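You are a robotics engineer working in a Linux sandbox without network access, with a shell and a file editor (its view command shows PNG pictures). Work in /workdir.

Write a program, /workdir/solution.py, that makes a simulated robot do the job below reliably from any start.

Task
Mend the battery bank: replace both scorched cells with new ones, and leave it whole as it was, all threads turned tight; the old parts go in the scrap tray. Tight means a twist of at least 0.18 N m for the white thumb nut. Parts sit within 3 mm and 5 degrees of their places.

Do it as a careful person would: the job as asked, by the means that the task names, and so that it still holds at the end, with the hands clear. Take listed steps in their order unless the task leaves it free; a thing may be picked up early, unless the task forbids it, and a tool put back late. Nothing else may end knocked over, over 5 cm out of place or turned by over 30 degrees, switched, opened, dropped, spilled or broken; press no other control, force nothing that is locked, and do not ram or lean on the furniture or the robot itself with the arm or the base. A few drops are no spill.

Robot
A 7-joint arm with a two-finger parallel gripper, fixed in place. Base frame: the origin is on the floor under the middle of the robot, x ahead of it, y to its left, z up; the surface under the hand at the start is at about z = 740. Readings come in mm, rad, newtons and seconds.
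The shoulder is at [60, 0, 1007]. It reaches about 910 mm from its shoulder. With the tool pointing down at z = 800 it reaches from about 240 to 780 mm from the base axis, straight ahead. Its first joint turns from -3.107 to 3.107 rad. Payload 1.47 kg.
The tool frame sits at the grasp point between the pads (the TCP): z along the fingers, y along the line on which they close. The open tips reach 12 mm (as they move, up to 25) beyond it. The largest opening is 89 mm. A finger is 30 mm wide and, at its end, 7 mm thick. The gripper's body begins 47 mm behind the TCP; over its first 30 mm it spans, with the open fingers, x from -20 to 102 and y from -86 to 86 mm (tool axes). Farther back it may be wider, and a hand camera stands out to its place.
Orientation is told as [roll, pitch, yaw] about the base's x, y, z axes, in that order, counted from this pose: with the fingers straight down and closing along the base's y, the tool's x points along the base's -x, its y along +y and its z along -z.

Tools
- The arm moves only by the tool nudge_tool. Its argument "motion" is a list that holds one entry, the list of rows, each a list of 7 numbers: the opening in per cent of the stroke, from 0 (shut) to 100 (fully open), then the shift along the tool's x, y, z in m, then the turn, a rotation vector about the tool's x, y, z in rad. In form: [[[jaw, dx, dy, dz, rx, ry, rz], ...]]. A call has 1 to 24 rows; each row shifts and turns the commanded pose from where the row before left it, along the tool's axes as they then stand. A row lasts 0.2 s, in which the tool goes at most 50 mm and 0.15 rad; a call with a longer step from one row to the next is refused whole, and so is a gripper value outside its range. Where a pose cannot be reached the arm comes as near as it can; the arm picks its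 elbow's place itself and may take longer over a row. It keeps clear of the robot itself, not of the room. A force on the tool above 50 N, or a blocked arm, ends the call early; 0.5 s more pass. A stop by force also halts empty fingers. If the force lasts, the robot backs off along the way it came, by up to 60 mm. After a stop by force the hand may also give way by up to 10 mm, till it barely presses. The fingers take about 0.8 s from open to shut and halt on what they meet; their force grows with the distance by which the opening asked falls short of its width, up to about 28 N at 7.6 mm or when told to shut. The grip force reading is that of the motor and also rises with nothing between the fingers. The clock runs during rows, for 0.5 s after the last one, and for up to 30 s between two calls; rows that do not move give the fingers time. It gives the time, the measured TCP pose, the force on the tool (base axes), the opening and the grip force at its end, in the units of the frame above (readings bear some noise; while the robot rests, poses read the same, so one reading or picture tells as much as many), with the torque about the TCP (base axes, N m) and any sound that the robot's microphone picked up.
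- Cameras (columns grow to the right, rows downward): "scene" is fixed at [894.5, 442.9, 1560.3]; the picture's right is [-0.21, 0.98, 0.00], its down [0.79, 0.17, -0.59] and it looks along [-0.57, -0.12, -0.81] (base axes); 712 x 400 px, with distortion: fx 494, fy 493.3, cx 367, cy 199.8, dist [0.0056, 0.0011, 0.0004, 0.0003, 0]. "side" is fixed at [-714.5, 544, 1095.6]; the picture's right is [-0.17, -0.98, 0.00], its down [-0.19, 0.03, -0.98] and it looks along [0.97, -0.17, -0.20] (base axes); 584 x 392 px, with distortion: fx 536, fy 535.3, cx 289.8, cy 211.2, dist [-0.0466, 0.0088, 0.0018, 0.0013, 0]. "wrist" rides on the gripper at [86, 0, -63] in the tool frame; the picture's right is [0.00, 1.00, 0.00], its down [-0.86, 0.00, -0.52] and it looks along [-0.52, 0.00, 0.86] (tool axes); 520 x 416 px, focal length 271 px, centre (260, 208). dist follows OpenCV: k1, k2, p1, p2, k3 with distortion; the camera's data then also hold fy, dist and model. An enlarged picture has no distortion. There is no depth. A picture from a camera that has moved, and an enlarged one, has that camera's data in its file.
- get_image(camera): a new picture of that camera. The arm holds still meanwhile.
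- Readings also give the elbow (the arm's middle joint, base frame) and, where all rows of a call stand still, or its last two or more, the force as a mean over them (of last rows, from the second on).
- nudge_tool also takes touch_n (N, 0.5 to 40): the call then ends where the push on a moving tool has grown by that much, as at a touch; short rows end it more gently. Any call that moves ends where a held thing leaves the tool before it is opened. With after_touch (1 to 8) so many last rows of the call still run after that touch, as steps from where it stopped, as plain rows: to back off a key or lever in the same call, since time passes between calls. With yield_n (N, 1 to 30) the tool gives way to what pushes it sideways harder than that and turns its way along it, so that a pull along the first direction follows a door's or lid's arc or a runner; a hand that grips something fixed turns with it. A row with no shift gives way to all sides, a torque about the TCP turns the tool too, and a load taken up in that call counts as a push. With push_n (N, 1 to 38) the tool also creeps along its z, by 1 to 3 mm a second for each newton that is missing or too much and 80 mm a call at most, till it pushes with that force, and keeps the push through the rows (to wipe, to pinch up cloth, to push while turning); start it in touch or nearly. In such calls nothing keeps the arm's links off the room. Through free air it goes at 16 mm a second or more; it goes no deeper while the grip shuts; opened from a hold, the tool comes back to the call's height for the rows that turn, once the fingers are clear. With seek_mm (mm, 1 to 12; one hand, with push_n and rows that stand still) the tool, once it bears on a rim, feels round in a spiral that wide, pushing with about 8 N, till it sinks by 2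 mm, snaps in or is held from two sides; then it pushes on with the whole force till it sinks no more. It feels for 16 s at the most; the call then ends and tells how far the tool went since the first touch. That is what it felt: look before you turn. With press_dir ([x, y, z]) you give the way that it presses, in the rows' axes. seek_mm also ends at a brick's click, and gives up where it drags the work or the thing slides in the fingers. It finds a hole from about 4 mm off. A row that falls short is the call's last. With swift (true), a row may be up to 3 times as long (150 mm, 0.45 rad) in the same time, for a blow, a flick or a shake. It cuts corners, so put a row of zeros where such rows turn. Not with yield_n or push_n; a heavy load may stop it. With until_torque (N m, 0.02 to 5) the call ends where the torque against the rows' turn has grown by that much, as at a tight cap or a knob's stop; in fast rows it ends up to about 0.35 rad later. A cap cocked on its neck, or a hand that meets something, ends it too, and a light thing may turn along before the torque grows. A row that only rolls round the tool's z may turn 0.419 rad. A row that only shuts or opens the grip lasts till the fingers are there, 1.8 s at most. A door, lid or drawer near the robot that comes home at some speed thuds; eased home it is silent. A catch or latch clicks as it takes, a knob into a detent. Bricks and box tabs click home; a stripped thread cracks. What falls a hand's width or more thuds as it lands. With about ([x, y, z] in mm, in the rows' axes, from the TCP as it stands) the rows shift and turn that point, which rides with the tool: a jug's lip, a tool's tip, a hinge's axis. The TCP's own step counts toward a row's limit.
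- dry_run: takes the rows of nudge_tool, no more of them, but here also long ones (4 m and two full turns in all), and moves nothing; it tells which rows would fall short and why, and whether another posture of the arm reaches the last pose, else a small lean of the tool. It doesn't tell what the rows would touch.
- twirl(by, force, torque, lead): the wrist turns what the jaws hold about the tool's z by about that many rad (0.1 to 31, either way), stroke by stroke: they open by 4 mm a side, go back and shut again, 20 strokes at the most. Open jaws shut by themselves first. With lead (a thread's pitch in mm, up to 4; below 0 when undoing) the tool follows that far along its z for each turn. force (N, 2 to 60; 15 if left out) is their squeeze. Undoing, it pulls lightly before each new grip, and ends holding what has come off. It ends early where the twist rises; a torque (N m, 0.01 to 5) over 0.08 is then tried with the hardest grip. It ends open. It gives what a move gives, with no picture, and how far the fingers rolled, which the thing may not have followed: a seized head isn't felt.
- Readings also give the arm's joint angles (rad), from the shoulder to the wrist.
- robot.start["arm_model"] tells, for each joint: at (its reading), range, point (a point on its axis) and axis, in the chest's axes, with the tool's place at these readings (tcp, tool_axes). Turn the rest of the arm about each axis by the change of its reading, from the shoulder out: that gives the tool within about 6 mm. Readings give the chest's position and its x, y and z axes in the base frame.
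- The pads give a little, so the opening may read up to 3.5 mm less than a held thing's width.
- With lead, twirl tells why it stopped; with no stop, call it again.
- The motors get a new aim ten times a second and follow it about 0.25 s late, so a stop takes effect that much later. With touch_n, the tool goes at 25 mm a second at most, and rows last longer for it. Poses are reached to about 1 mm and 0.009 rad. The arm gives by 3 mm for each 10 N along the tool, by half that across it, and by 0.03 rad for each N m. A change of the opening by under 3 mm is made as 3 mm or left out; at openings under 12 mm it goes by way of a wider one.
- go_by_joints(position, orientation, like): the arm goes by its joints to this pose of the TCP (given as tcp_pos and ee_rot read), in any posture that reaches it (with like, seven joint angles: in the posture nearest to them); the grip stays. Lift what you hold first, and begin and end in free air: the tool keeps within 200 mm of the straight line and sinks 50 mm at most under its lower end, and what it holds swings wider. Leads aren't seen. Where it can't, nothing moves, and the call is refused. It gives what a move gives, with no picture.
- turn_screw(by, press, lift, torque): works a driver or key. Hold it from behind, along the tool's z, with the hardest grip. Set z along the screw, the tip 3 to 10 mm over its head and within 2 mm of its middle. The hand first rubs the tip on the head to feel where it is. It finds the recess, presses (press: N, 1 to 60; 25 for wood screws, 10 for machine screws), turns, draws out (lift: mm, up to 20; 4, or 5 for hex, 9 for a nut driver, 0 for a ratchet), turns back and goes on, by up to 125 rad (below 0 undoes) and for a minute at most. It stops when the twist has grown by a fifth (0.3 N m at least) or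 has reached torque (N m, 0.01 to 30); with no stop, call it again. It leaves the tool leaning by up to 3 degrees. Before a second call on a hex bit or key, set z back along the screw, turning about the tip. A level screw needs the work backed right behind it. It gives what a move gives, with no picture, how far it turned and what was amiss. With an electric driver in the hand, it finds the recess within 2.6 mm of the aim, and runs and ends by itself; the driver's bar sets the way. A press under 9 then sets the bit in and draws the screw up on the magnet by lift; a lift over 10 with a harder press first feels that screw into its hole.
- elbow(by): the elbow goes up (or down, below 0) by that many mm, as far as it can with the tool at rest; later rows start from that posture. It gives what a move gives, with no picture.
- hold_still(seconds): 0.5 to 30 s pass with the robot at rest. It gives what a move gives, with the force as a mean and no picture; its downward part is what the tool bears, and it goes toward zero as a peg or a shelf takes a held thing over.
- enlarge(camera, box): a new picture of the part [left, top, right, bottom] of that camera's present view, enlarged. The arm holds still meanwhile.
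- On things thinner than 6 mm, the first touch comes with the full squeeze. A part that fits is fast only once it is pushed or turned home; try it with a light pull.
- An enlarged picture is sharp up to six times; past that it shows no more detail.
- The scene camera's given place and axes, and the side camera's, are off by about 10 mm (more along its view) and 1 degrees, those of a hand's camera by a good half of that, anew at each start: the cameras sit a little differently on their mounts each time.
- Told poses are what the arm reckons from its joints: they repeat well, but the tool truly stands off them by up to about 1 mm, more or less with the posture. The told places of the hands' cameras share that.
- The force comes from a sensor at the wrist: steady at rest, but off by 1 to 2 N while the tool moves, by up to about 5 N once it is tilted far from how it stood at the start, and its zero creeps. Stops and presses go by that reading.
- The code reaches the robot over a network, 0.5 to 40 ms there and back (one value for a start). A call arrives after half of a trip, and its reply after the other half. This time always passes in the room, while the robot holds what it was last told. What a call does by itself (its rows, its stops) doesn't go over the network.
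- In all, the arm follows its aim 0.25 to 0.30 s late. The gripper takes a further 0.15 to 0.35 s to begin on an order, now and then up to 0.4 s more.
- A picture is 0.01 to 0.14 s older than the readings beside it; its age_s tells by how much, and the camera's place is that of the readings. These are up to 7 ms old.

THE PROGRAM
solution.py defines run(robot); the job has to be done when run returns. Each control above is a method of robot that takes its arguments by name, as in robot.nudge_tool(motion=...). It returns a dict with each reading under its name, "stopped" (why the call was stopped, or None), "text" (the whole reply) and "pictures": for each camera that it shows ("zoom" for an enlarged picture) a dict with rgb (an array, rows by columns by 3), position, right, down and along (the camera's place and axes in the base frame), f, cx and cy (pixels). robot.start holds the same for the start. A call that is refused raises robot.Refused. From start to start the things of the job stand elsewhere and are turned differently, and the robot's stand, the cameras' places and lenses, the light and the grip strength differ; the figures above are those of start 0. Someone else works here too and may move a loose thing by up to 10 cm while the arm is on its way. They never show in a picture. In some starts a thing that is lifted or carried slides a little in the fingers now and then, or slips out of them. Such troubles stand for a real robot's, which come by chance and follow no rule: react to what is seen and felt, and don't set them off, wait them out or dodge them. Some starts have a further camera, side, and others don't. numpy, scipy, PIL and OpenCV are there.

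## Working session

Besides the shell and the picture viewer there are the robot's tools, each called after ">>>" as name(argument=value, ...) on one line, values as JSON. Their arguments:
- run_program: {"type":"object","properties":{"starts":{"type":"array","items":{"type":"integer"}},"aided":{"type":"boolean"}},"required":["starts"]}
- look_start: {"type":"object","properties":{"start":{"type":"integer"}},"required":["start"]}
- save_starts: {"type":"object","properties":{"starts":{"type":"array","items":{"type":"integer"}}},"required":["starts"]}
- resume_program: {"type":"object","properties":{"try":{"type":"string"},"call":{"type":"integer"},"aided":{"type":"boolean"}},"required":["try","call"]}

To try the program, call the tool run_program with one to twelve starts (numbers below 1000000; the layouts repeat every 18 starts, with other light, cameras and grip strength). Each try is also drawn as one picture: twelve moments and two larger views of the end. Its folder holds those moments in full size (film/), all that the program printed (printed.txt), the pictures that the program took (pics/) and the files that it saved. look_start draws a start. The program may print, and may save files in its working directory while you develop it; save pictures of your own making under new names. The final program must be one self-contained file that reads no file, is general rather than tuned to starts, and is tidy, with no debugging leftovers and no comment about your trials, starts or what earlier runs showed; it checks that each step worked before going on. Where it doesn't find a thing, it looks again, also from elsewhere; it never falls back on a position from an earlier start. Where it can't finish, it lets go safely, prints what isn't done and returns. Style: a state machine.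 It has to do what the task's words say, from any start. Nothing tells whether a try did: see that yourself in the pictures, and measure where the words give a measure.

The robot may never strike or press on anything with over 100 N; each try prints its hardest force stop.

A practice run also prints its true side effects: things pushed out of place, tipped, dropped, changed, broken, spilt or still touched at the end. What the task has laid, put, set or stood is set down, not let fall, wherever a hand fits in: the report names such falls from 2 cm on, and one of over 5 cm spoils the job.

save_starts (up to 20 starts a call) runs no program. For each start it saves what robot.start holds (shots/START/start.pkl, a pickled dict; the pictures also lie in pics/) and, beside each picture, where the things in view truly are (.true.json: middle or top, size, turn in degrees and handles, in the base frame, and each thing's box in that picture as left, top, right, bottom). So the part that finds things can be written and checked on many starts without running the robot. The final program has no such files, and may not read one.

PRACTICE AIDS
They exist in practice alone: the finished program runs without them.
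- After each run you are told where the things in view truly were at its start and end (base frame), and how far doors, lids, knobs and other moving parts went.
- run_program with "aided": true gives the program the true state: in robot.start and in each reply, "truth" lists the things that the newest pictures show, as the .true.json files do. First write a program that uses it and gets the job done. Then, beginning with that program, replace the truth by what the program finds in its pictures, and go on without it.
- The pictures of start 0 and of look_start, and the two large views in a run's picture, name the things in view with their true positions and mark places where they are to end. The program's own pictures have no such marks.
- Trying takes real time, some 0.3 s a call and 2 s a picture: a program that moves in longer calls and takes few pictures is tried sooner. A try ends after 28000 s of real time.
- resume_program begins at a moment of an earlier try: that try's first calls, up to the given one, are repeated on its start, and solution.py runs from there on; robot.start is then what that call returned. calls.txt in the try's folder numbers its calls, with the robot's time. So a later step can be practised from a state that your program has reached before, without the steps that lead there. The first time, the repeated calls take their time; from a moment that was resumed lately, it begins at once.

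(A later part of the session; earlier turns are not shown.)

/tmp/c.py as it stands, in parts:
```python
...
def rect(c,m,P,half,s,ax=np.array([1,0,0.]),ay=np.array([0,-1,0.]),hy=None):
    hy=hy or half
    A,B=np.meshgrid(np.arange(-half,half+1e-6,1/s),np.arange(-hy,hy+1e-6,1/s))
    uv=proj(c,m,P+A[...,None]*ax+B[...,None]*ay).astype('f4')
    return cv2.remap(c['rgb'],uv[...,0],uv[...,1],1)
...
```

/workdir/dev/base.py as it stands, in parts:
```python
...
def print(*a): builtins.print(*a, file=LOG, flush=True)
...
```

```bash
cd /workdir; cat > /tmp/c2.py <<'EOF'
exec(open('/tmp/c.py').read().split("u=np.array([-1,1,0])")[0])
import json
m=pickle.load(open('/tmp/m0.pkl','rb'))
def load(n):
    c={k:(np.array(v) if isinstance(v,list) else v) for k,v in json.load(open(n+'.json')).items()}; c['rgb']=cv2.imread(n+'.png')[...,::-1].copy(); return c
u=np.array([-1,1,0])/2**.5; v=np.array([1,1,0])/2**.5; c=np.array([423.3,423.3,0]); Z=np.array([0,0,1.])
def grid(a,half,hy,s,st):
    a=np.clip(a*1.6,0,255).astype('u1')
    for t in np.arange(-(half//st)*st,half+1,st): a[::8,int((half+t)*s)]=(0,255,0) if t else (255,0,0)
    for t in np.arange(-(hy//st)*st,hy+1,st): a[int((hy+t)*s),::8]=(0,255,0) if t else (255,0,0)
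    return a
a=grid(rect(load('runs/006_start0/pics/211_zoom'),m,c+u*65+Z*831,14,16,u,v),14,14,16,2)
z=load('runs/006_start0/pics/230_zoom')
b=grid(rect(z,m,c+u*62+Z*786,42,10,u,v,22.4),42,22.4,10,5)
d=grid(rect(z,m,c+u*13+Z*820-v*9,14,16,u,-Z),14,14,16,2)
e=grid(rect(load('runs/004_start0/pics/091_zoom'),m,c+u*98+Z*850,14,16,u,v),14,14,16,2)
import glob
w=load(sorted(glob.glob('runs/006_start0/pics/*_wrist.png'))[-6][:-4])
f=grid(rect(w,m,np.array([427.6,278.6,748])+u*80,42,10,u,v,22.4),42,22.4,10,5)
cv2.imwrite('/tmp/m.png',np.vstack([np.hstack([a,b[:449]]),np.hstack([d,f[:449]])])[...,::-1])
# colours
for i in range(18):
    s=pickle.load(open(f'shots/{i}/start.pkl','rb')); out=[]
    for cn in ('wrist','scene'):
        im=s['pictures'][cn]['rgb'].astype(float); L=np.log(cv2.GaussianBlur(im,(0,0),.8)+4); A=L[...,0]-L[...,1]; B=L[...,1]-L[...,2]
        th={t['name']:t for t in json.load(open(f'shots/{i}/pics/000_{cn}.true.json'))['things'] if 'box' in t}
        wood=(A>.15)&(A<.6)&(B>.25)&(B<.8)&(im[...,0]>60)
        o=f"{cn[0]} wood {np.median(A[wood]):.2f} {np.median(B[wood]):.2f} {np.median(im[...,1][wood]):.0f}"
        for n,key in (('orange contact lid',A+B),('white thumb nut',L[...,2]),('scrap tray',A-B),('blue cell',-A-B)):
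            if n in th:
                x0,y0,x1,y1=th[n]['box']; sl=np.s_[y0:y1,x0:x1]; k=key[sl]; q=(k>np.percentile(k,88 if n[0]=='o' else 70))
                o+=f" |{n[0]} {np.median(A[sl][q]):.2f} {np.median(B[sl][q]):.2f} {np.median(im[...,1][sl][q]):.0f}"
        out.append(o)
    print(i,out[0],'   ',out[1][:40])
EOF
python3 /tmp/c2.py
```

```text
0 w wood 0.34 0.41 97 |o 0.91 1.16 37 |w 0.15 0.14 151 |s 1.21 0.21 29 |b -0.44 -0.56 18     s wood 0.31 0.40 80 |o 0.79 0.73 51 |w 0
1 w wood 0.24 0.38 94 |o 0.81 1.06 37 |w 0.05 0.10 169 |s 1.08 0.15 32 |b -0.57 -0.58 20     s wood 0.24 0.37 96 |o 0.79 1.01 40 |w 0
2 w wood 0.25 0.42 70 |o 0.71 0.75 66 |w 0.06 0.15 124 |b -0.31 -0.51 19     s wood 0.29 0.44 90 |o 0.84 1.14 52 |w 0
3 w wood 0.30 0.43 109 |o 0.94 1.31 43 |w 0.11 0.14 202 |s 1.37 0.21 25 |b -0.41 -0.53 22     s wood 0.28 0.39 97 |o 0.80 1.05 54 |w 0
4 w wood 0.29 0.37 86 |o 0.83 0.99 45 |w 0.10 0.10 159 |b -0.61 -0.58 26     s wood 0.35 0.42 78 |o 0.88 1.05 47 |w 0
5 w wood 0.40 0.49 94 |o 0.98 1.30 38 |w 0.21 0.19 158 |s 1.31 0.29 32 |b -0.40 -0.48 22     s wood 0.29 0.43 91 |o 0.81 1.04 66 |w 0
6 w wood 0.26 0.36 90 |o 0.81 1.06 44 |w 0.07 0.09 153 |s 1.16 0.14 30 |b -0.46 -0.57 19     s wood 0.29 0.36 87 |o 0.87 1.16 40 |w 0
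7 w wood 0.34 0.45 97 |o 0.94 1.27 35 |w 0.15 0.17 155 |s 1.29 0.26 29 |b -0.33 -0.47 16     s wood 0.27 0.38 82 |o 0.78 0.92 58 |w 0
8 w wood 0.23 0.36 113 |o 0.75 0.97 60 |w 0.05 0.09 185 |s 1.10 0.14 44 |b -0.57 -0.55 28     s wood 0.32 0.42 90 |o 0.83 0.97 66 |w 0
9 w wood 0.27 0.38 103 |o 0.99 1.49 31 |w 0.14 0.10 118 |s 1.42 0.19 19 |b -0.48 -0.50 24     s wood 0.28 0.38 78 |o 0.96 1.22 25 |w 0
10 w wood 0.30 0.36 86 |o 0.83 1.22 40 |b -0.76 -0.77 9     s wood 0.34 0.35 88 |o 0.84 0.85 67 |w 0
11 w wood 0.33 0.40 122 |o 0.82 0.85 91 |w 0.14 0.12 212 |b -0.48 -0.52 35     s wood 0.31 0.41 99 |o 0.84 1.06 59 |w 0
12 w wood 0.25 0.36 96 |o 0.77 0.90 64 |w 0.06 0.09 157 |b -0.66 -0.59 29     s wood 0.25 0.35 91 |o 0.80 0.97 55 |w 0
13 w wood 0.33 0.39 88 |o 0.86 1.10 40 |w 0.13 0.11 164 |b -0.59 -0.59 20     s wood 0.34 0.40 95 |o 0.86 1.02 61 |w 0
14 w wood 0.34 0.42 84 |b -0.13 -0.39 43     s wood 0.33 0.44 86 |o 0.87 1.14 50 |w 0
15 w wood 0.25 0.36 83 |o 0.77 0.86 55 |w 0.06 0.09 155 |b -0.73 -0.63 26     s wood 0.28 0.40 86 |o 0.79 0.89 62 |w 0
16 w wood 0.29 0.43 135 |o 0.90 1.34 45 |w 0.12 0.15 215 |s 1.22 0.22 47 |b -0.20 -0.47 18     s wood 0.37 0.48 101 |o 0.85 0.95 74 |w 
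17 w wood 0.33 0.37 95 |o 0.98 1.24 35 |w 0.14 0.10 171 |b -0.38 -0.51 24     s wood 0.35 0.40 82 |o 0.88 1.03 46 |w 0
```

View /tmp/m.png

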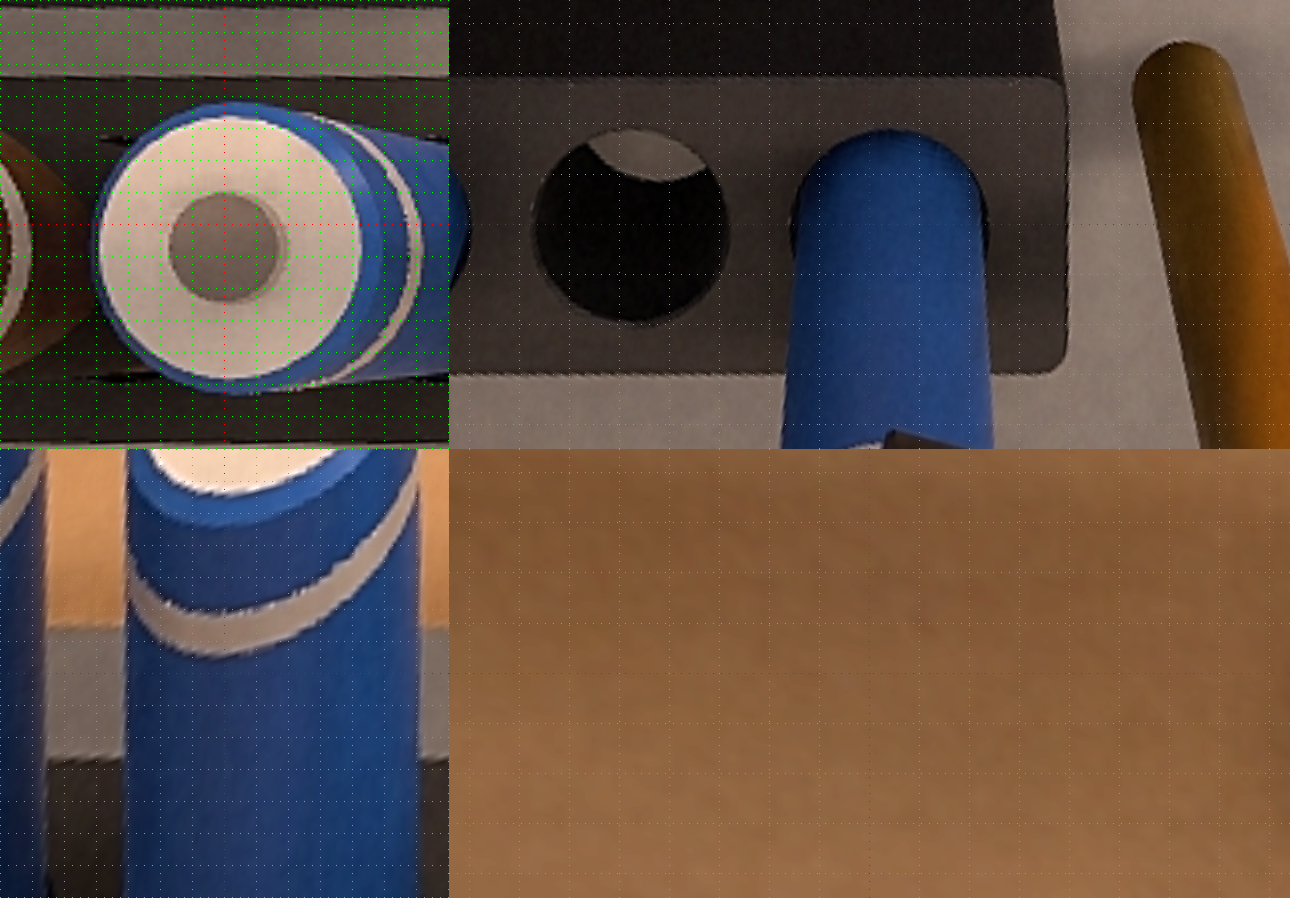

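```bash
cd /workdir; ls; ls runs; cat dev/base.py; cat /tmp/c.py; cat solution.py | tail -60
```

```text
dev
pics
runs
shots
solution.py
start0
002_start0
003_start0
004_start0
005_start0
006_start0
007_start0
008_start0
009_start0
010_start0
011_start0
012_start1
012_start10
012_start11
012_start12
012_start2
012_start3
012_start4
012_start6
012_start7
012_start9
import time, pickle, builtins
LOG=open('log.txt','w')
def print(*a): builtins.print(*a, file=LOG, flush=True)
import numpy as np, cv2
from scipy.spatial.transform import Rotation as Rot
R0 = np.diag([-1.0, 1.0, -1.0])
def rmat(rpy): return Rot.from_euler('xyz', rpy).as_matrix() @ R0
def rpy_of(R): return Rot.from_matrix(R @ R0).as_euler('xyz')
def down(yaw): return rmat([0,0,yaw])
class Arm:
    def __init__(s, robot):
        s.r = robot; s.last = robot.start; s.jaw = 100 if robot.start['grip_force']<5 else 0; s.cams={c:pickle.load(open('/workdir/shots/0/start.pkl','rb'))['pictures'][c] for c in ('side','scene')} if False else {}
    @property
    def p(s): return np.array(s.last['tcp_pos'], float)
    @property
    def R(s): return rmat(s.last['ee_rot'])
    def call(s, name, **k):
        t=time.time()
        r = getattr(s.r, name)(**k)
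        if 'tcp_pos' in r: s.last = r
        kk={a:b for a,b in k.items() if a!='motion'}
        if name not in ('enlarge','get_image'):
            print(name[:5], kk or '', len(k['motion'][0]) if 'motion' in k else '', 'rt%.0f'%(time.time()-t), '|'.join(l.split(': ',1)[-1] if l.startswith(('clock','tcp','ee_','force','moment','finger_gap','grip')) else l for l in r['text'].split('\n') if not l.startswith(('chest','elbow','joint','mean'))).replace(', ',',').replace("; the commanded pose now lies on the row's line,as far along as the tool got",'').replace('the force on the tool changed by as much as was asked','touch'), 'q7', r['joint angles'][6], 'q3', r['joint angles'][2])
        return r
    def rows(s, p, R, step=40, turn=0.14, jaw=None, p0=None, Rs=None):
        p0 = s.p if p0 is None else p0; Rs = s.R if Rs is None else Rs
        rv = Rot.from_matrix(Rs.T @ R).as_rotvec()
        n = int(max(1, np.ceil(np.linalg.norm(p - p0) / step), np.ceil(np.linalg.norm(rv) / turn)))
        out = []
        for i in range(n):
            Ri = Rs @ Rot.from_rotvec(rv * i / n).as_matrix()
            out.append([s.jaw if jaw is None else jaw, *(Ri.T @ (p - p0) / n / 1000), *(rv / n)])
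        return [[float(x) for x in r] for r in out]
    def move(s, p, R=None, step=40, **k):
        p = np.array(p, float); R = s.R if R is None else R
        rows = s.rows(p, R, step)
        for i in range(0, len(rows), 24):
            r = s.call('nudge_tool', motion=[rows[i:i+24]], **k)
        return r
    def grip(s, jaw, n=1):
        s.jaw = jaw
        return s.call('nudge_tool', motion=[[[jaw,0,0,0,0,0,0]]*n])
def things(r, name): return [t for t in r['truth'] if t['name']==name and 'centre' in t]

def zoom_at(a, cam, P, half):
    c = a.call('get_image', camera=cam)['pictures'][cam]
    d = P - c['position']; x = c['cx']+c['f']*d@c['right']/(d@c['along']); y = c['cy']+c['f']*d@c['down']/(d@c['along'])
    h,w = c['rgb'].shape[:2]; hw=half; hh=half*h/w
    x=np.clip(x,hw,w-hw); y=np.clip(y,hh,h-hh)
    return a.call('enlarge', camera=cam, box=[int(x-hw),int(y-hh),int(x+hw),int(y+hh)])
def roll(a, ang, dz=0, **k):
    n=int(np.ceil(abs(ang)/0.41))
    return a.call('nudge_tool', motion=[[[a.jaw,0,0,dz/n/1000,0,0,ang/n]]*n], **k)
def brief(r,name): return [(t['centre'],t['yaw'],t['tilt']) for t in things(r,name)]
Z=np.array([0,0,1.])

def unscrew(a,N):
    a.move(N + Z*900)
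    a.grip(43)
    roll(a, 1.9-a.last['joint angles'][6])
    R=down(a.last['ee_rot'][2])
    a.move(N + Z*867, R)
    for i in range(14):
        a.grip(0)
        roll(a,-3.93,-0.625)
        if i>=9:
            z=a.p[2]
            r=a.call('nudge_tool', motion=[[[0,0,0,-0.001,0,0,0]]*8], touch_n=5)
            if not r['stopped']: break
            a.call('nudge_tool', motion=[[[0,0,0,(a.p[2]-z)/1000,0,0,0]]])
        a.grip(43)
        roll(a,3.93)
    a.move(a.p+Z*20)
import pickle,numpy as np,cv2
from scipy.spatial.transform import Rotation as Rot
from scipy.optimize import least_squares
o=pickle.load(open('runs/011_start0/cal.pkl','rb'))
def cam(c,m):
    R=np.column_stack([c['right'],c['down'],c['along']]); U,_,V=np.linalg.svd(R); R=U@V
    return c['position']+R@m[:3], R@Rot.from_rotvec(m[3:]).as_matrix()
def proj(c,m,P):
    p,R=cam(c,m); d=(P-p)@R
    return np.stack([c['cx']+c['f']*d[...,0]/d[...,2]-.5,c['cy']+c['f']*d[...,1]/d[...,2]-.5],-1)
def back(c,m,uv,z):
    p,R=cam(c,m); d=R@np.array([(uv[0]+.5-c['cx'])/c['f'],(uv[1]+.5-c['cy'])/c['f'],1]); return p+d*(z-p[2])/d[2]
def rect(c,m,P,half,s,ax=np.array([1,0,0.]),ay=np.array([0,-1,0.]),hy=None):
    hy=hy or half
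    A,B=np.meshgrid(np.arange(-half,half+1e-6,1/s),np.arange(-hy,hy+1e-6,1/s))
    uv=proj(c,m,P+A[...,None]*ax+B[...,None]*ay).astype('f4')
    return cv2.remap(c['rgb'],uv[...,0],uv[...,1],1)
u=np.array([-1,1,0])/2**.5; v=np.array([1,1,0])/2**.5; c0=np.array([423.6,423.6,854])
m=np.zeros(6)
for it in range(3):
  obs=[]
  for k,(p,R,w,zs) in enumerate(o):
    for s,z in zs:
        P=c0+u*s; S=8
        im=cv2.GaussianBlur(rect(z,m,P,26,S)[...,2].astype('f4'),(0,0),1)
        Y,X=np.mgrid[-14*S:14*S+1,-14*S:14*S+1]/S; r=np.hypot(X,Y)
        T=(1.*((r>3.2)&(r<4.0))/((r>3.2)&(r<4.0)).sum()-1.*((r>2.3)&(r<3.1))/((r>2.3)&(r<3.1)).sum()).astype('f4')
        sc=cv2.matchTemplate(im,T,cv2.TM_CCORR); j,i=np.unravel_index(sc.argmax(),sc.shape)
        Q=P+np.array([i/S-12,-(j/S-12),0]); obs.append((z,s,proj(z,m,Q),k))
  def res(x):
    N={-98:np.r_[x[6:8],854],98:np.r_[x[8:10],854]}
    return np.concatenate([(back(z,x[:6],uv,854)-N[s])[:2] for z,s,uv,k in obs]+[x[:3]/20,x[3:6]/0.04])
  r=least_squares(res,np.r_[m,(c0-98*u)[:2],(c0+98*u)[:2]],loss='soft_l1',f_scale=0.5); m=r.x[:6]
print(r.x.round(3), np.linalg.norm(r.x[6:8]-r.x[8:10]))
for (z,s,uv,k),e in zip(obs,r.fun[:-6].reshape(-1,2)): print(k,s,e.round(2))
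pickle.dump(m,open('/tmp/m0.pkl','wb'))
c=np.r_[(r.x[6:8]+r.x[8:10])/2,0]
p,R,w,zs=o[3]; z=zs[-1][1]
a=rect(z,m,np.r_[r.x[8:10],854],16,16,u,v)
for t in range(-16,17,2): a[256+0,int(256+t*16)-1:int(256+t*16)+1]=(0,255,0); a[int(256+t*16)-1:int(256+t*16)+1,256]=(0,255,0)
ims=[]
for zz in (766,839,857):
    b=rect(o[4][2],m,c+[0,0,zz],128,4,u,v,50)
    for t in range(-120,121,10): b[::6,int(512+t*4)]=(0,255,0)
    for t in range(-50,51,10): b[int(200+t*4),::6]=(0,255,0)
    ims.append(b)
b=np.vstack(ims); A=np.zeros((b.shape[0],513,3),'u1'); A[:513]=a
cv2.imwrite('/tmp/m.png',np.hstack([A,b])[...,::-1])
        return r
    def grip(s, jaw, n=1):
        s.jaw = jaw
        return s.call('nudge_tool', motion=[[[jaw,0,0,0,0,0,0]]*n])
def things(r, name): return [t for t in r['truth'] if t['name']==name and 'centre' in t]

def zoom_at(a, cam, P, half):
    c = a.call('get_image', camera=cam)['pictures'][cam]
    d = P - c['position']; x = c['cx']+c['f']*d@c['right']/(d@c['along']); y = c['cy']+c['f']*d@c['down']/(d@c['along'])
    h,w = c['rgb'].shape[:2]; hw=half; hh=half*h/w
    x=np.clip(x,hw,w-hw); y=np.clip(y,hh,h-hh)
    return a.call('enlarge', camera=cam, box=[int(x-hw),int(y-hh),int(x+hw),int(y+hh)])
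def roll(a, ang, dz=0, **k):
    n=int(np.ceil(abs(ang)/0.41))
    return a.call('nudge_tool', motion=[[[a.jaw,0,0,dz/n/1000,0,0,ang/n]]*n], **k)
def brief(r,name): return [(t['centre'],t['yaw'],t['tilt']) for t in things(r,name)]
Z=np.array([0,0,1.])

def unscrew(a,N):
    a.move(N + Z*900)
    a.grip(43)
    roll(a, 1.9-a.last['joint angles'][6])
    R=down(a.last['ee_rot'][2])
    a.move(N + Z*867, R)
    for i in range(14):
        a.grip(0)
        roll(a,-3.93,-0.625)
        if i>=9:
            z=a.p[2]
            r=a.call('nudge_tool', motion=[[[0,0,0,-0.001,0,0,0]]*8], touch_n=5)
            if not r['stopped']: break
            a.call('nudge_tool', motion=[[[0,0,0,(a.p[2]-z)/1000,0,0,0]]])
        a.grip(43)
        roll(a,3.93)
    a.move(a.p+Z*20)
def run(robot):
    a = Arm(robot); r=robot.start
    lid=things(r,'orange contact lid')[0]; c=np.array(lid['centre'])*[1,1,0]; yw=np.radians(lid['yaw'])
    u=-np.array([np.cos(yw),np.sin(yw),0]); v=np.array([u[1],-u[0],0]); R=down(yw)
    def cells(): return [t for t in things(a.last,'blue cell') if abs(t['centre'][2]-798)>1 or abs((np.array(t['centre'])-c)@v)>5]
    def st(tag):
        t=min(cells(),key=lambda t:np.linalg.norm(t['centre']-a.p),default=None)
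        if t: print('ST',tag,((t['centre']-a.p)@a.R).round(1),t['centre'],t['tilt'],a.last['finger_gap'],a.last['stopped'])
    print('ST start',[t['centre'] for t in cells()])
    S=np.array(min(cells(),key=lambda t:np.linalg.norm(np.array(t['centre'][:2])-[60,0]))['centre'])*[1,1,0]
    if np.linalg.norm(S[:2]-[60,0])>700: S=None
    if a.last['joint angles'][6]>0: roll(a,-3)
    if S is None: return
    a.move(S+Z*1000,R); a.grip(45); a.call('get_image',camera='wrist'); a.call('get_image',camera='scene'); st('above')
    for k in range(4):
        t=min(cells(),key=lambda t:np.linalg.norm(t['centre'][:2]-S[:2])); S=np.array(t['centre'])*[1,1,0]
        if t['tilt']>5: break
        a.move(S+Z*860,R); st('hover'); a.move(S+Z*803,R); st('down'); a.grip(0); st('grip')
        for P in (S+Z*850,S+Z*940,c+Z*940):
            a.move(P,R); st('carry')
            if a.last['finger_gap']<10: break
        if a.last['finger_gap']<10:
            a.call('hold_still',seconds=2); a.call('get_image',camera='scene'); st('LOST'); break
        S=c-v*110+u*(120+30*(k%2))
        a.move(S+Z*940,R); st('carry'); a.move(S+Z*820,R); st('lower'); a.move(S+Z*790,R,step=2,touch_n=2); a.grip(45); a.move(S+Z*900,R); st('left')
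```

View /workdir/start0/pics/000_scene.png

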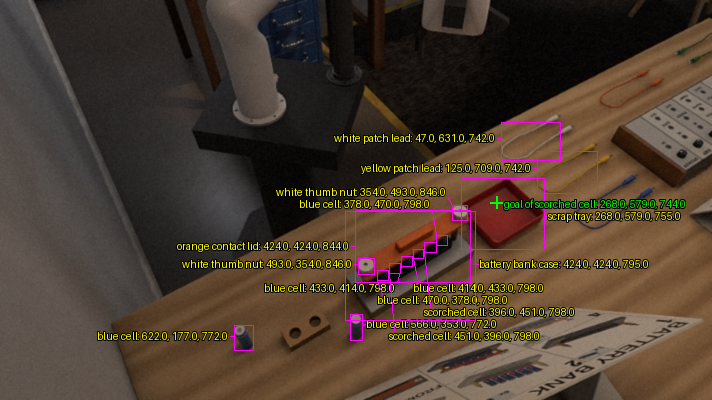

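```bash
cd /workdir; cat dev/mont.py; ls shots/0/pics; python3 dev/mont.py /tmp/m.png 3 0.8 $(for i in 0 1 2 3 4 5 6 7 8 9 10 11 12 13 14 15 16 17; do echo shots/$i/pics/000_scene.png; done); python3 - <<'E'
import json,pickle,numpy as np
for i in range(18):
    s=pickle.load(open(f'shots/{i}/start.pkl','rb'))
    th={}
    import glob
    for f in glob.glob(f'shots/{i}/pics/*.true.json'):
        d=json.load(open(f))
        d=d if isinstance(d,list) else d.get('things',d)
        for t in d:
            c=t.get('centre') or t.get('middle') or t.get('top')
            if c: th[(t['name'],tuple(c))]=t
    lid=[t for k,t in th.items() if k[0]=='orange contact lid'][0]
    c=np.array(lid['centre'][:2]); y=np.radians(lid['yaw']); u=-np.array([np.cos(y),np.sin(y)]); v=np.array([u[1],-u[0]])
    f=lambda t:(int((np.array(t['centre'][:2])-c)@u),int((np.array(t['centre'][:2])-c)@v))
    print(i,list(s['pictures']),np.round(s['tcp_pos']).astype(int),np.round(s['ee_rot'],1),'bank',c,lid['yaw'],'spare',[f(t) for k,t in th.items() if k[0]=='blue cell' and t['centre'][2]<790],'tray',[(f(t),t['yaw']) for k,t in th.items() if k[0]=='scrap tray'])
E
```

```text
import sys
from PIL import Image, ImageDraw
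out=sys.argv[1]; cols=int(sys.argv[2]); sc=float(sys.argv[3]); fs=sys.argv[4:]
ims=[Image.open(f).convert('RGB') for f in fs]
w=int(max(i.width for i in ims)*sc); h=int(max(i.height for i in ims)*sc)
M=Image.new('RGB',(w*cols,h*((len(ims)+cols-1)//cols)))
for k,i in enumerate(ims):
    i=i.resize((int(i.width*sc),int(i.height*sc)),Image.LANCZOS)
    ImageDraw.Draw(i).text((3,3),fs[k].split('/')[-1][:-4],fill=(0,255,0))
    M.paste(i,((k%cols)*w,(k//cols)*h))
M.save(out)
000_scene.json
000_scene.png
000_scene.true.json
000_side.json
000_side.png
000_side.true.json
000_wrist.json
000_wrist.png
000_wrist.true.jsonTraceback (most recent call last):
  File "<stdin>", line 15, in <module>
  File "<stdin>", line 14, in <lambda>
KeyError: 'centre'
```

View /tmp/m.png

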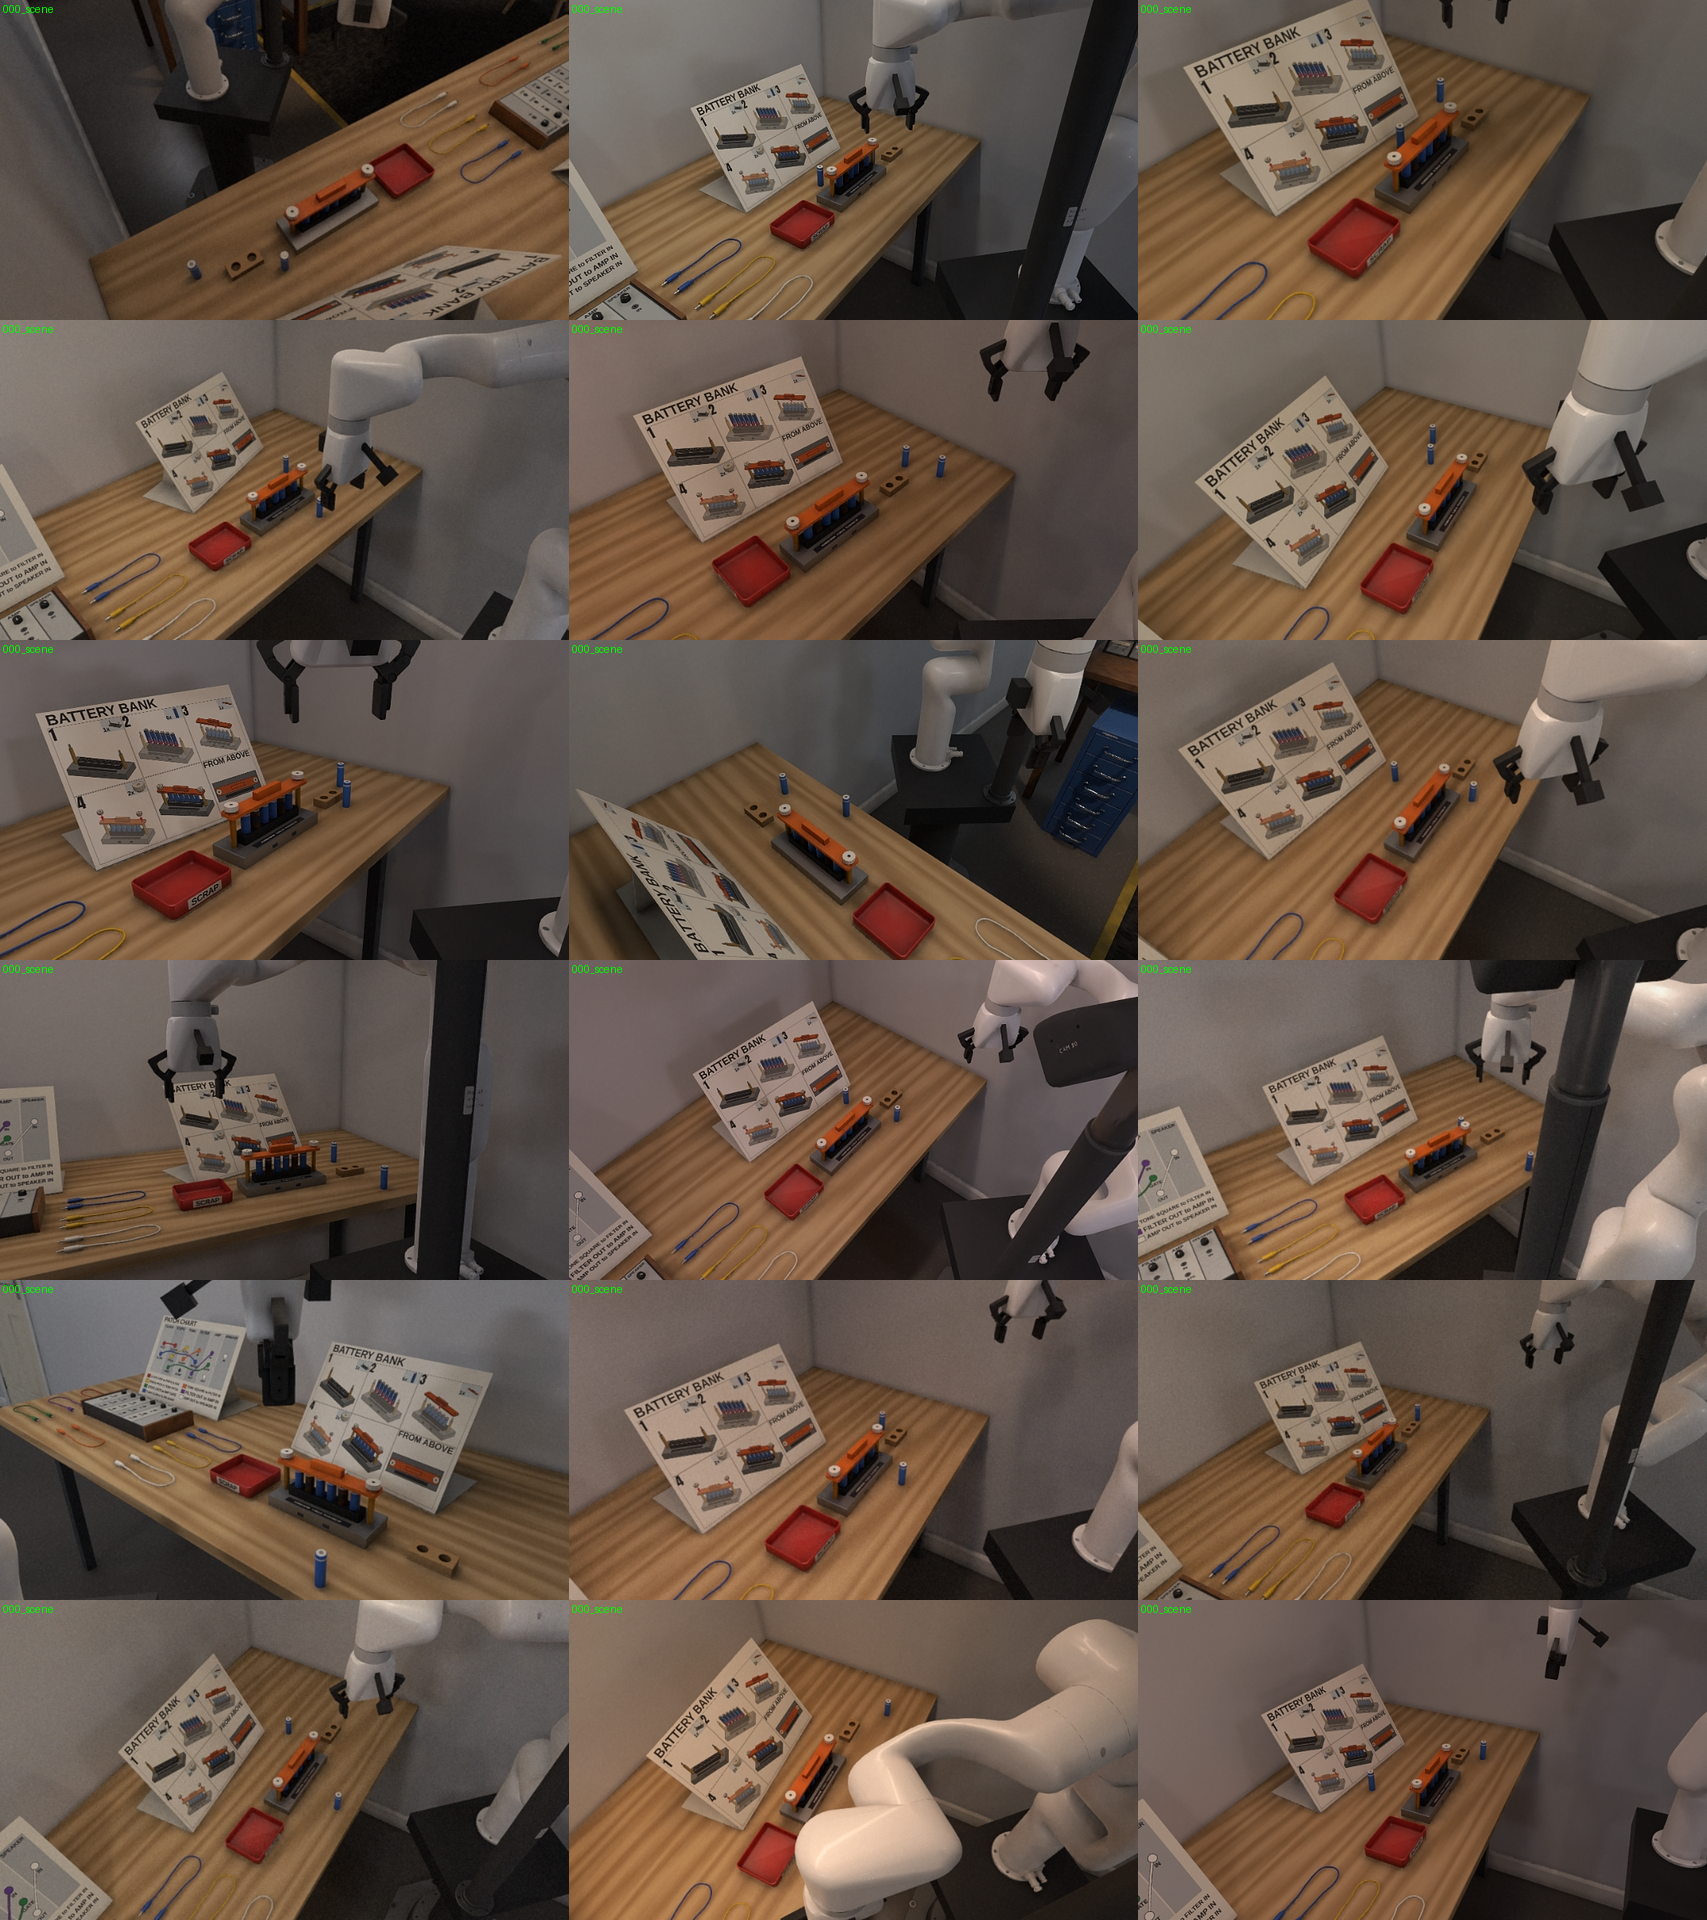

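```bash
cd /workdir; python3 - <<'E'
import json,pickle,numpy as np,glob
for i in range(18):
    s=pickle.load(open(f'shots/{i}/start.pkl','rb'))
    th={}
    for f in glob.glob(f'shots/{i}/pics/*.true.json'):
        d=json.load(open(f))
        d=d if isinstance(d,list) else d.get('things',d)
        for t in d:
            c=t.get('centre')
            if c: th[(t['name'],tuple(c))]=t
    lid=[t for k,t in th.items() if k[0]=='orange contact lid'][0]
    c=np.array(lid['centre'][:2]); y=np.radians(lid['yaw']); u=-np.array([np.cos(y),np.sin(y)]); v=np.array([u[1],-u[0]])
    f=lambda t:(int((np.array(t['centre'][:2])-c)@u),int((np.array(t['centre'][:2])-c)@v))
    print(i,len(s['pictures']),np.round(s['tcp_pos']).astype(int),np.round(s['ee_rot'],1),'bank',c,lid['yaw'],'spare',[f(t) for k,t in th.items() if k[0]=='blue cell' and t['centre'][2]<790],'tray',[(f(t),t['yaw']) for k,t in th.items() if k[0]=='scrap tray'], 'sh',f({'centre':[60,0]}))
print(json.dumps(json.load(open('shots/4/pics/000_scene.true.json')))[:2500])
print(s.keys()); print({k:(v if k!='rgb' else v.shape) for k,v in s['pictures']['scene'].items()})
print(s['arm_model'])
E
python3 dev/mont.py /tmp/m.png 5 0.7 $(for i in 0 1 2 3 4 5 6 7 8 9 10 11 12 13 14 15 16 17; do echo shots/$i/pics/000_wrist.png; done)
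```

```text
0 3 [ 155  429 1031] [ 0.  0. -0.] bank [424. 424.] -45.0 spare [(-150, 50), (-314, -34)] tray [((219, 0), -45.0)] sh (-42, -557)
1 3 [ 301  310 1033] [ 0. -0.  0.] bank [494. 353.] -45.0 spare [(-147, 29), (42, 84)] tray [((219, 0), -45.0)] sh (57, -556)
2 3 [ 412  319 1046] [0. 0. 0.] bank [353. 424.] -45.0 spare [(-36, 87), (-251, 118)] tray [((219, 0), -45.0)] sh (-92, -506)
3 3 [ 446  121 1027] [ 0.  0. -0.] bank [749.   0.] -90.0 spare [(-61, -102), (-162, 123)] tray [((220, 0), -90.0)] sh (0, -689)
4 3 [ 381  114 1100] [0. 0. 0.] bank [388. 459.] -45.0 spare [(-340, -57), (-310, 37)] tray [] sh (-92, -556)
5 3 [  81  452 1075] [ 0.  0. -0.] bank [388. 530.] -45.0 spare [(-253, 163), (-162, 123)] tray [((219, 0), -45.0)] sh (-142, -606)
6 3 [ 113  360 1075] [ 0.  0. -0.] bank [424. 424.] -45.0 spare [(-322, 31), (-226, -46)] tray [((219, 0), -45.0)] sh (-42, -557)
7 3 [   4  385 1062] [ 0.  0. -0.] bank [388. 388.] -45.0 spare [(-62, -156), (-243, -103)] tray [((219, 0), -45.0)] sh (-42, -506)
8 3 [ 297  326 1079] [ 0. -0. -0.] bank [530. 459.] -45.0 spare [(-89, 147), (-131, -69)] tray [((219, 0), -45.0)] sh (7, -656)
9 3 [ 382  362 1037] [0. 0. 0.] bank [549. 100.] -90.0 spare [(-237, -139), (-234, 117)] tray [((220, 0), -90.0)] sh (-99, -489)
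10 3 [ 410   88 1044] [0. 0. 0.] bank [388. 459.] -45.0 spare [(-122, 106), (-165, -63)] tray [] sh (-92, -556)
11 3 [ 410  202 1112] [ 0. -0.  0.] bank [494. 353.] -45.0 spare [(-196, -169), (-155, 79)] tray [] sh (57, -556)
12 3 [ 345  147 1098] [0. 0. 0.] bank [459. 388.] -45.0 spare [(-98, -159), (9, 75)] tray [] sh (7, -556)
13 3 [ 407   79 1089] [-0.  0.  0.] bank [388. 459.] -45.0 spare [(-237, 57), (-54, -98)] tray [] sh (-92, -556)
14 3 [ 390   30 1049] [ 0.  0. -0.] bank [459. 530.] -45.0 spare [(-152, 60), (-301, 14)] tray [] sh (-92, -656)
15 3 [ 270  354 1080] [0. 0. 0.] bank [353. 494.] -45.0 spare [(24, -145), (-159, 123)] tray [] sh (-142, -556)
16 3 [  21  458 1036] [-0.  0.  0.] bank [424. 424.] -45.0 spare [(46, -159), (-339, -77)] tray [((219, 0), -45.0)] sh (-42, -557)
17 3 [ 436 -123 1107] [0. 0. 0.] bank [699.  50.] -90.0 spare [(-246, -67), (43, 175)] tray [] sh (-49, -639)
{"time_s": 0.0, "things": [{"name": "blue cell", "centre": [342.0, 505.0, 798.0], "size": [18.0, 18.0, 65.0], "yaw": -45.0, "tilt": 0, "foot_top_z": [766.0, 831.0], "box": [293, 257, 305, 273]}, {"name": "blue cell", "centre": [588.0, 178.0, 772.0], "size": [18.0, 18.0, 65.0], "yaw": 42.0, "tilt": 0, "foot_top_z": [740.0, 805.0], "box": [459, 168, 471, 197]}, {"name": "blue cell", "centre": [379.0, 468.0, 798.0], "size": [18.0, 18.0, 65.0], "yaw": -45.0, "tilt": 0, "foot_top_z": [766.0, 831.0], "box": [317, 241, 327, 257]}, {"name": "blue cell", "centre": [397.0, 450.0, 798.0], "size": [18.0, 18.0, 65.0], "yaw": -45.0, "tilt": 0, "foot_top_z": [766.0, 831.0], "box": [327, 233, 338, 249]}, {"name": "blue cell", "centre": [634.0, 266.0, 772.0], "size": [18.0, 18.0, 65.0], "yaw": -26.0, "tilt": 0, "foot_top_z": [740.0, 805.0], "box": [416, 156, 427, 184]}, {"name": "blue cell", "centre":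 [434.0, 413.0, 798.0], "size": [18.0, 18.0, 65.0], "yaw": -45.0, "tilt": 0, "foot_top_z": [766.0, 831.0], "box": [349, 218, 359, 235]}, {"name": "orange contact lid", "centre": [388.0, 459.0, 844.0], "size": [222.0, 36.0, 26.0], "yaw": -45.0, "tilt": 0, "foot_top_z": [831.0, 857.0], "box": [269, 196, 377, 270]}, {"name": "white thumb nut", "centre": [319.0, 528.0, 846.0], "size": [26.0, 26.0, 15.0], "yaw": -45.0, "tilt": 0, "foot_top_z": [839.0, 854.0], "box": [272, 245, 288, 262]}, {"name": "white thumb nut", "centre": [458.0, 390.0, 846.0], "size": [26.0, 26.0, 15.0], "yaw": -45.0, "tilt": 0, "foot_top_z": [839.0, 854.0], "box": [359, 190, 373, 203]}, {"name": "scorched cell", "centre": [361.0, 486.0, 798.0], "size": [18.0, 18.0, 65.0], "yaw": -45.0, "tilt": 0, "foot_top_z": [766.0, 831.0], "box": [305, 249, 317, 265]}, {"name": "scorched cell", "centre": [416.0, 431.0, 798.0], "size": [18.0, 18.0, 65.0], "yaw": -45.0, "tilt": 0, "foot_top_z": [766.0, 831.0], "box": [338, 225, 349, 242]}, {"name": "scrap tray", "top": [278.0, 619.0, 744.0], "size": [124.0, 104.0], "yaw": -137.0}, {"name": "cell holder", "centre": [544.0, 303.0, 750.0], "size": [76.0, 36.0, 20.0], "yaw": -45.0, "tilt": 0, "foot_top_z": [740.0, 760.0], "box": [388, 190, 426, 222]}]}
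dict_keys(['stopped', 'text', 'clock', 'tcp_pos', 'ee_rot', 'force', 'moment', 'finger_gap', 'grip_force', 'joint angles', 'elbow', 'chest position', 'chest axes', 'pictures', 'arm_model'])
{'position': array([ 288.3,  960.7, 1512.5]), 'right': array([-0.9122, -0.4098,  0.    ]), 'down': array([-0.2241,  0.4989, -0.8372]), 'along': array([ 0.3431, -0.7637, -0.5469]), 'f': 542.1, 'cx': 367.0, 'cy': 199.8, 'fy': 541.3, 'dist': array([0.0056, 0.0011, 0.0004, 0.0003, 0.    ]), 'model': 'radial', 'age_s': 0.077, 'rgb': (400, 712, 3)}
{'at': [-0.61785, -0.28135, 0.24993, 1.92091, 0.06929, 1.49418, 2.75884], 'range': [[-3.05433, 3.05433], [-2.02458, 2.05949], [-3.05433, 3.05433], [-0.05236, 3.15905], [-3.05433, 3.05433], [-1.65806, 3.10669], [-3.05433, 3.05433]], 'point': [[60.0, 0.0, 0.0], [60.0, 0.0, 0.0], [-6.3, 47.1, 281.5], [41.0, 29.4, 295.6], [365.4, -95.4, 346.4], [365.4, -95.4, 346.4], [435.8, -123.7, 249.3]], 'axis': [[0.0, 0.0, 1.0], [0.5792, 0.8152, 0.0], [-0.2263, 0.1608, 0.9607], [0.3675, 0.9275, -0.0687], [0.925, -0.3722, -0.0769], [0.3733, 0.9277, 0.0003], [-0.0002, 0.0004, -1.0]], 'slides': [False, False, False, False, False, False, False], 'tcp': [435.8, -123.6, 99.5], 'tool_axes': [[-1.0, -0.0002, 0.0002], [-0.0002, 1.0, 0.0004], [-0.0002, 0.0004, -1.0]]}
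```

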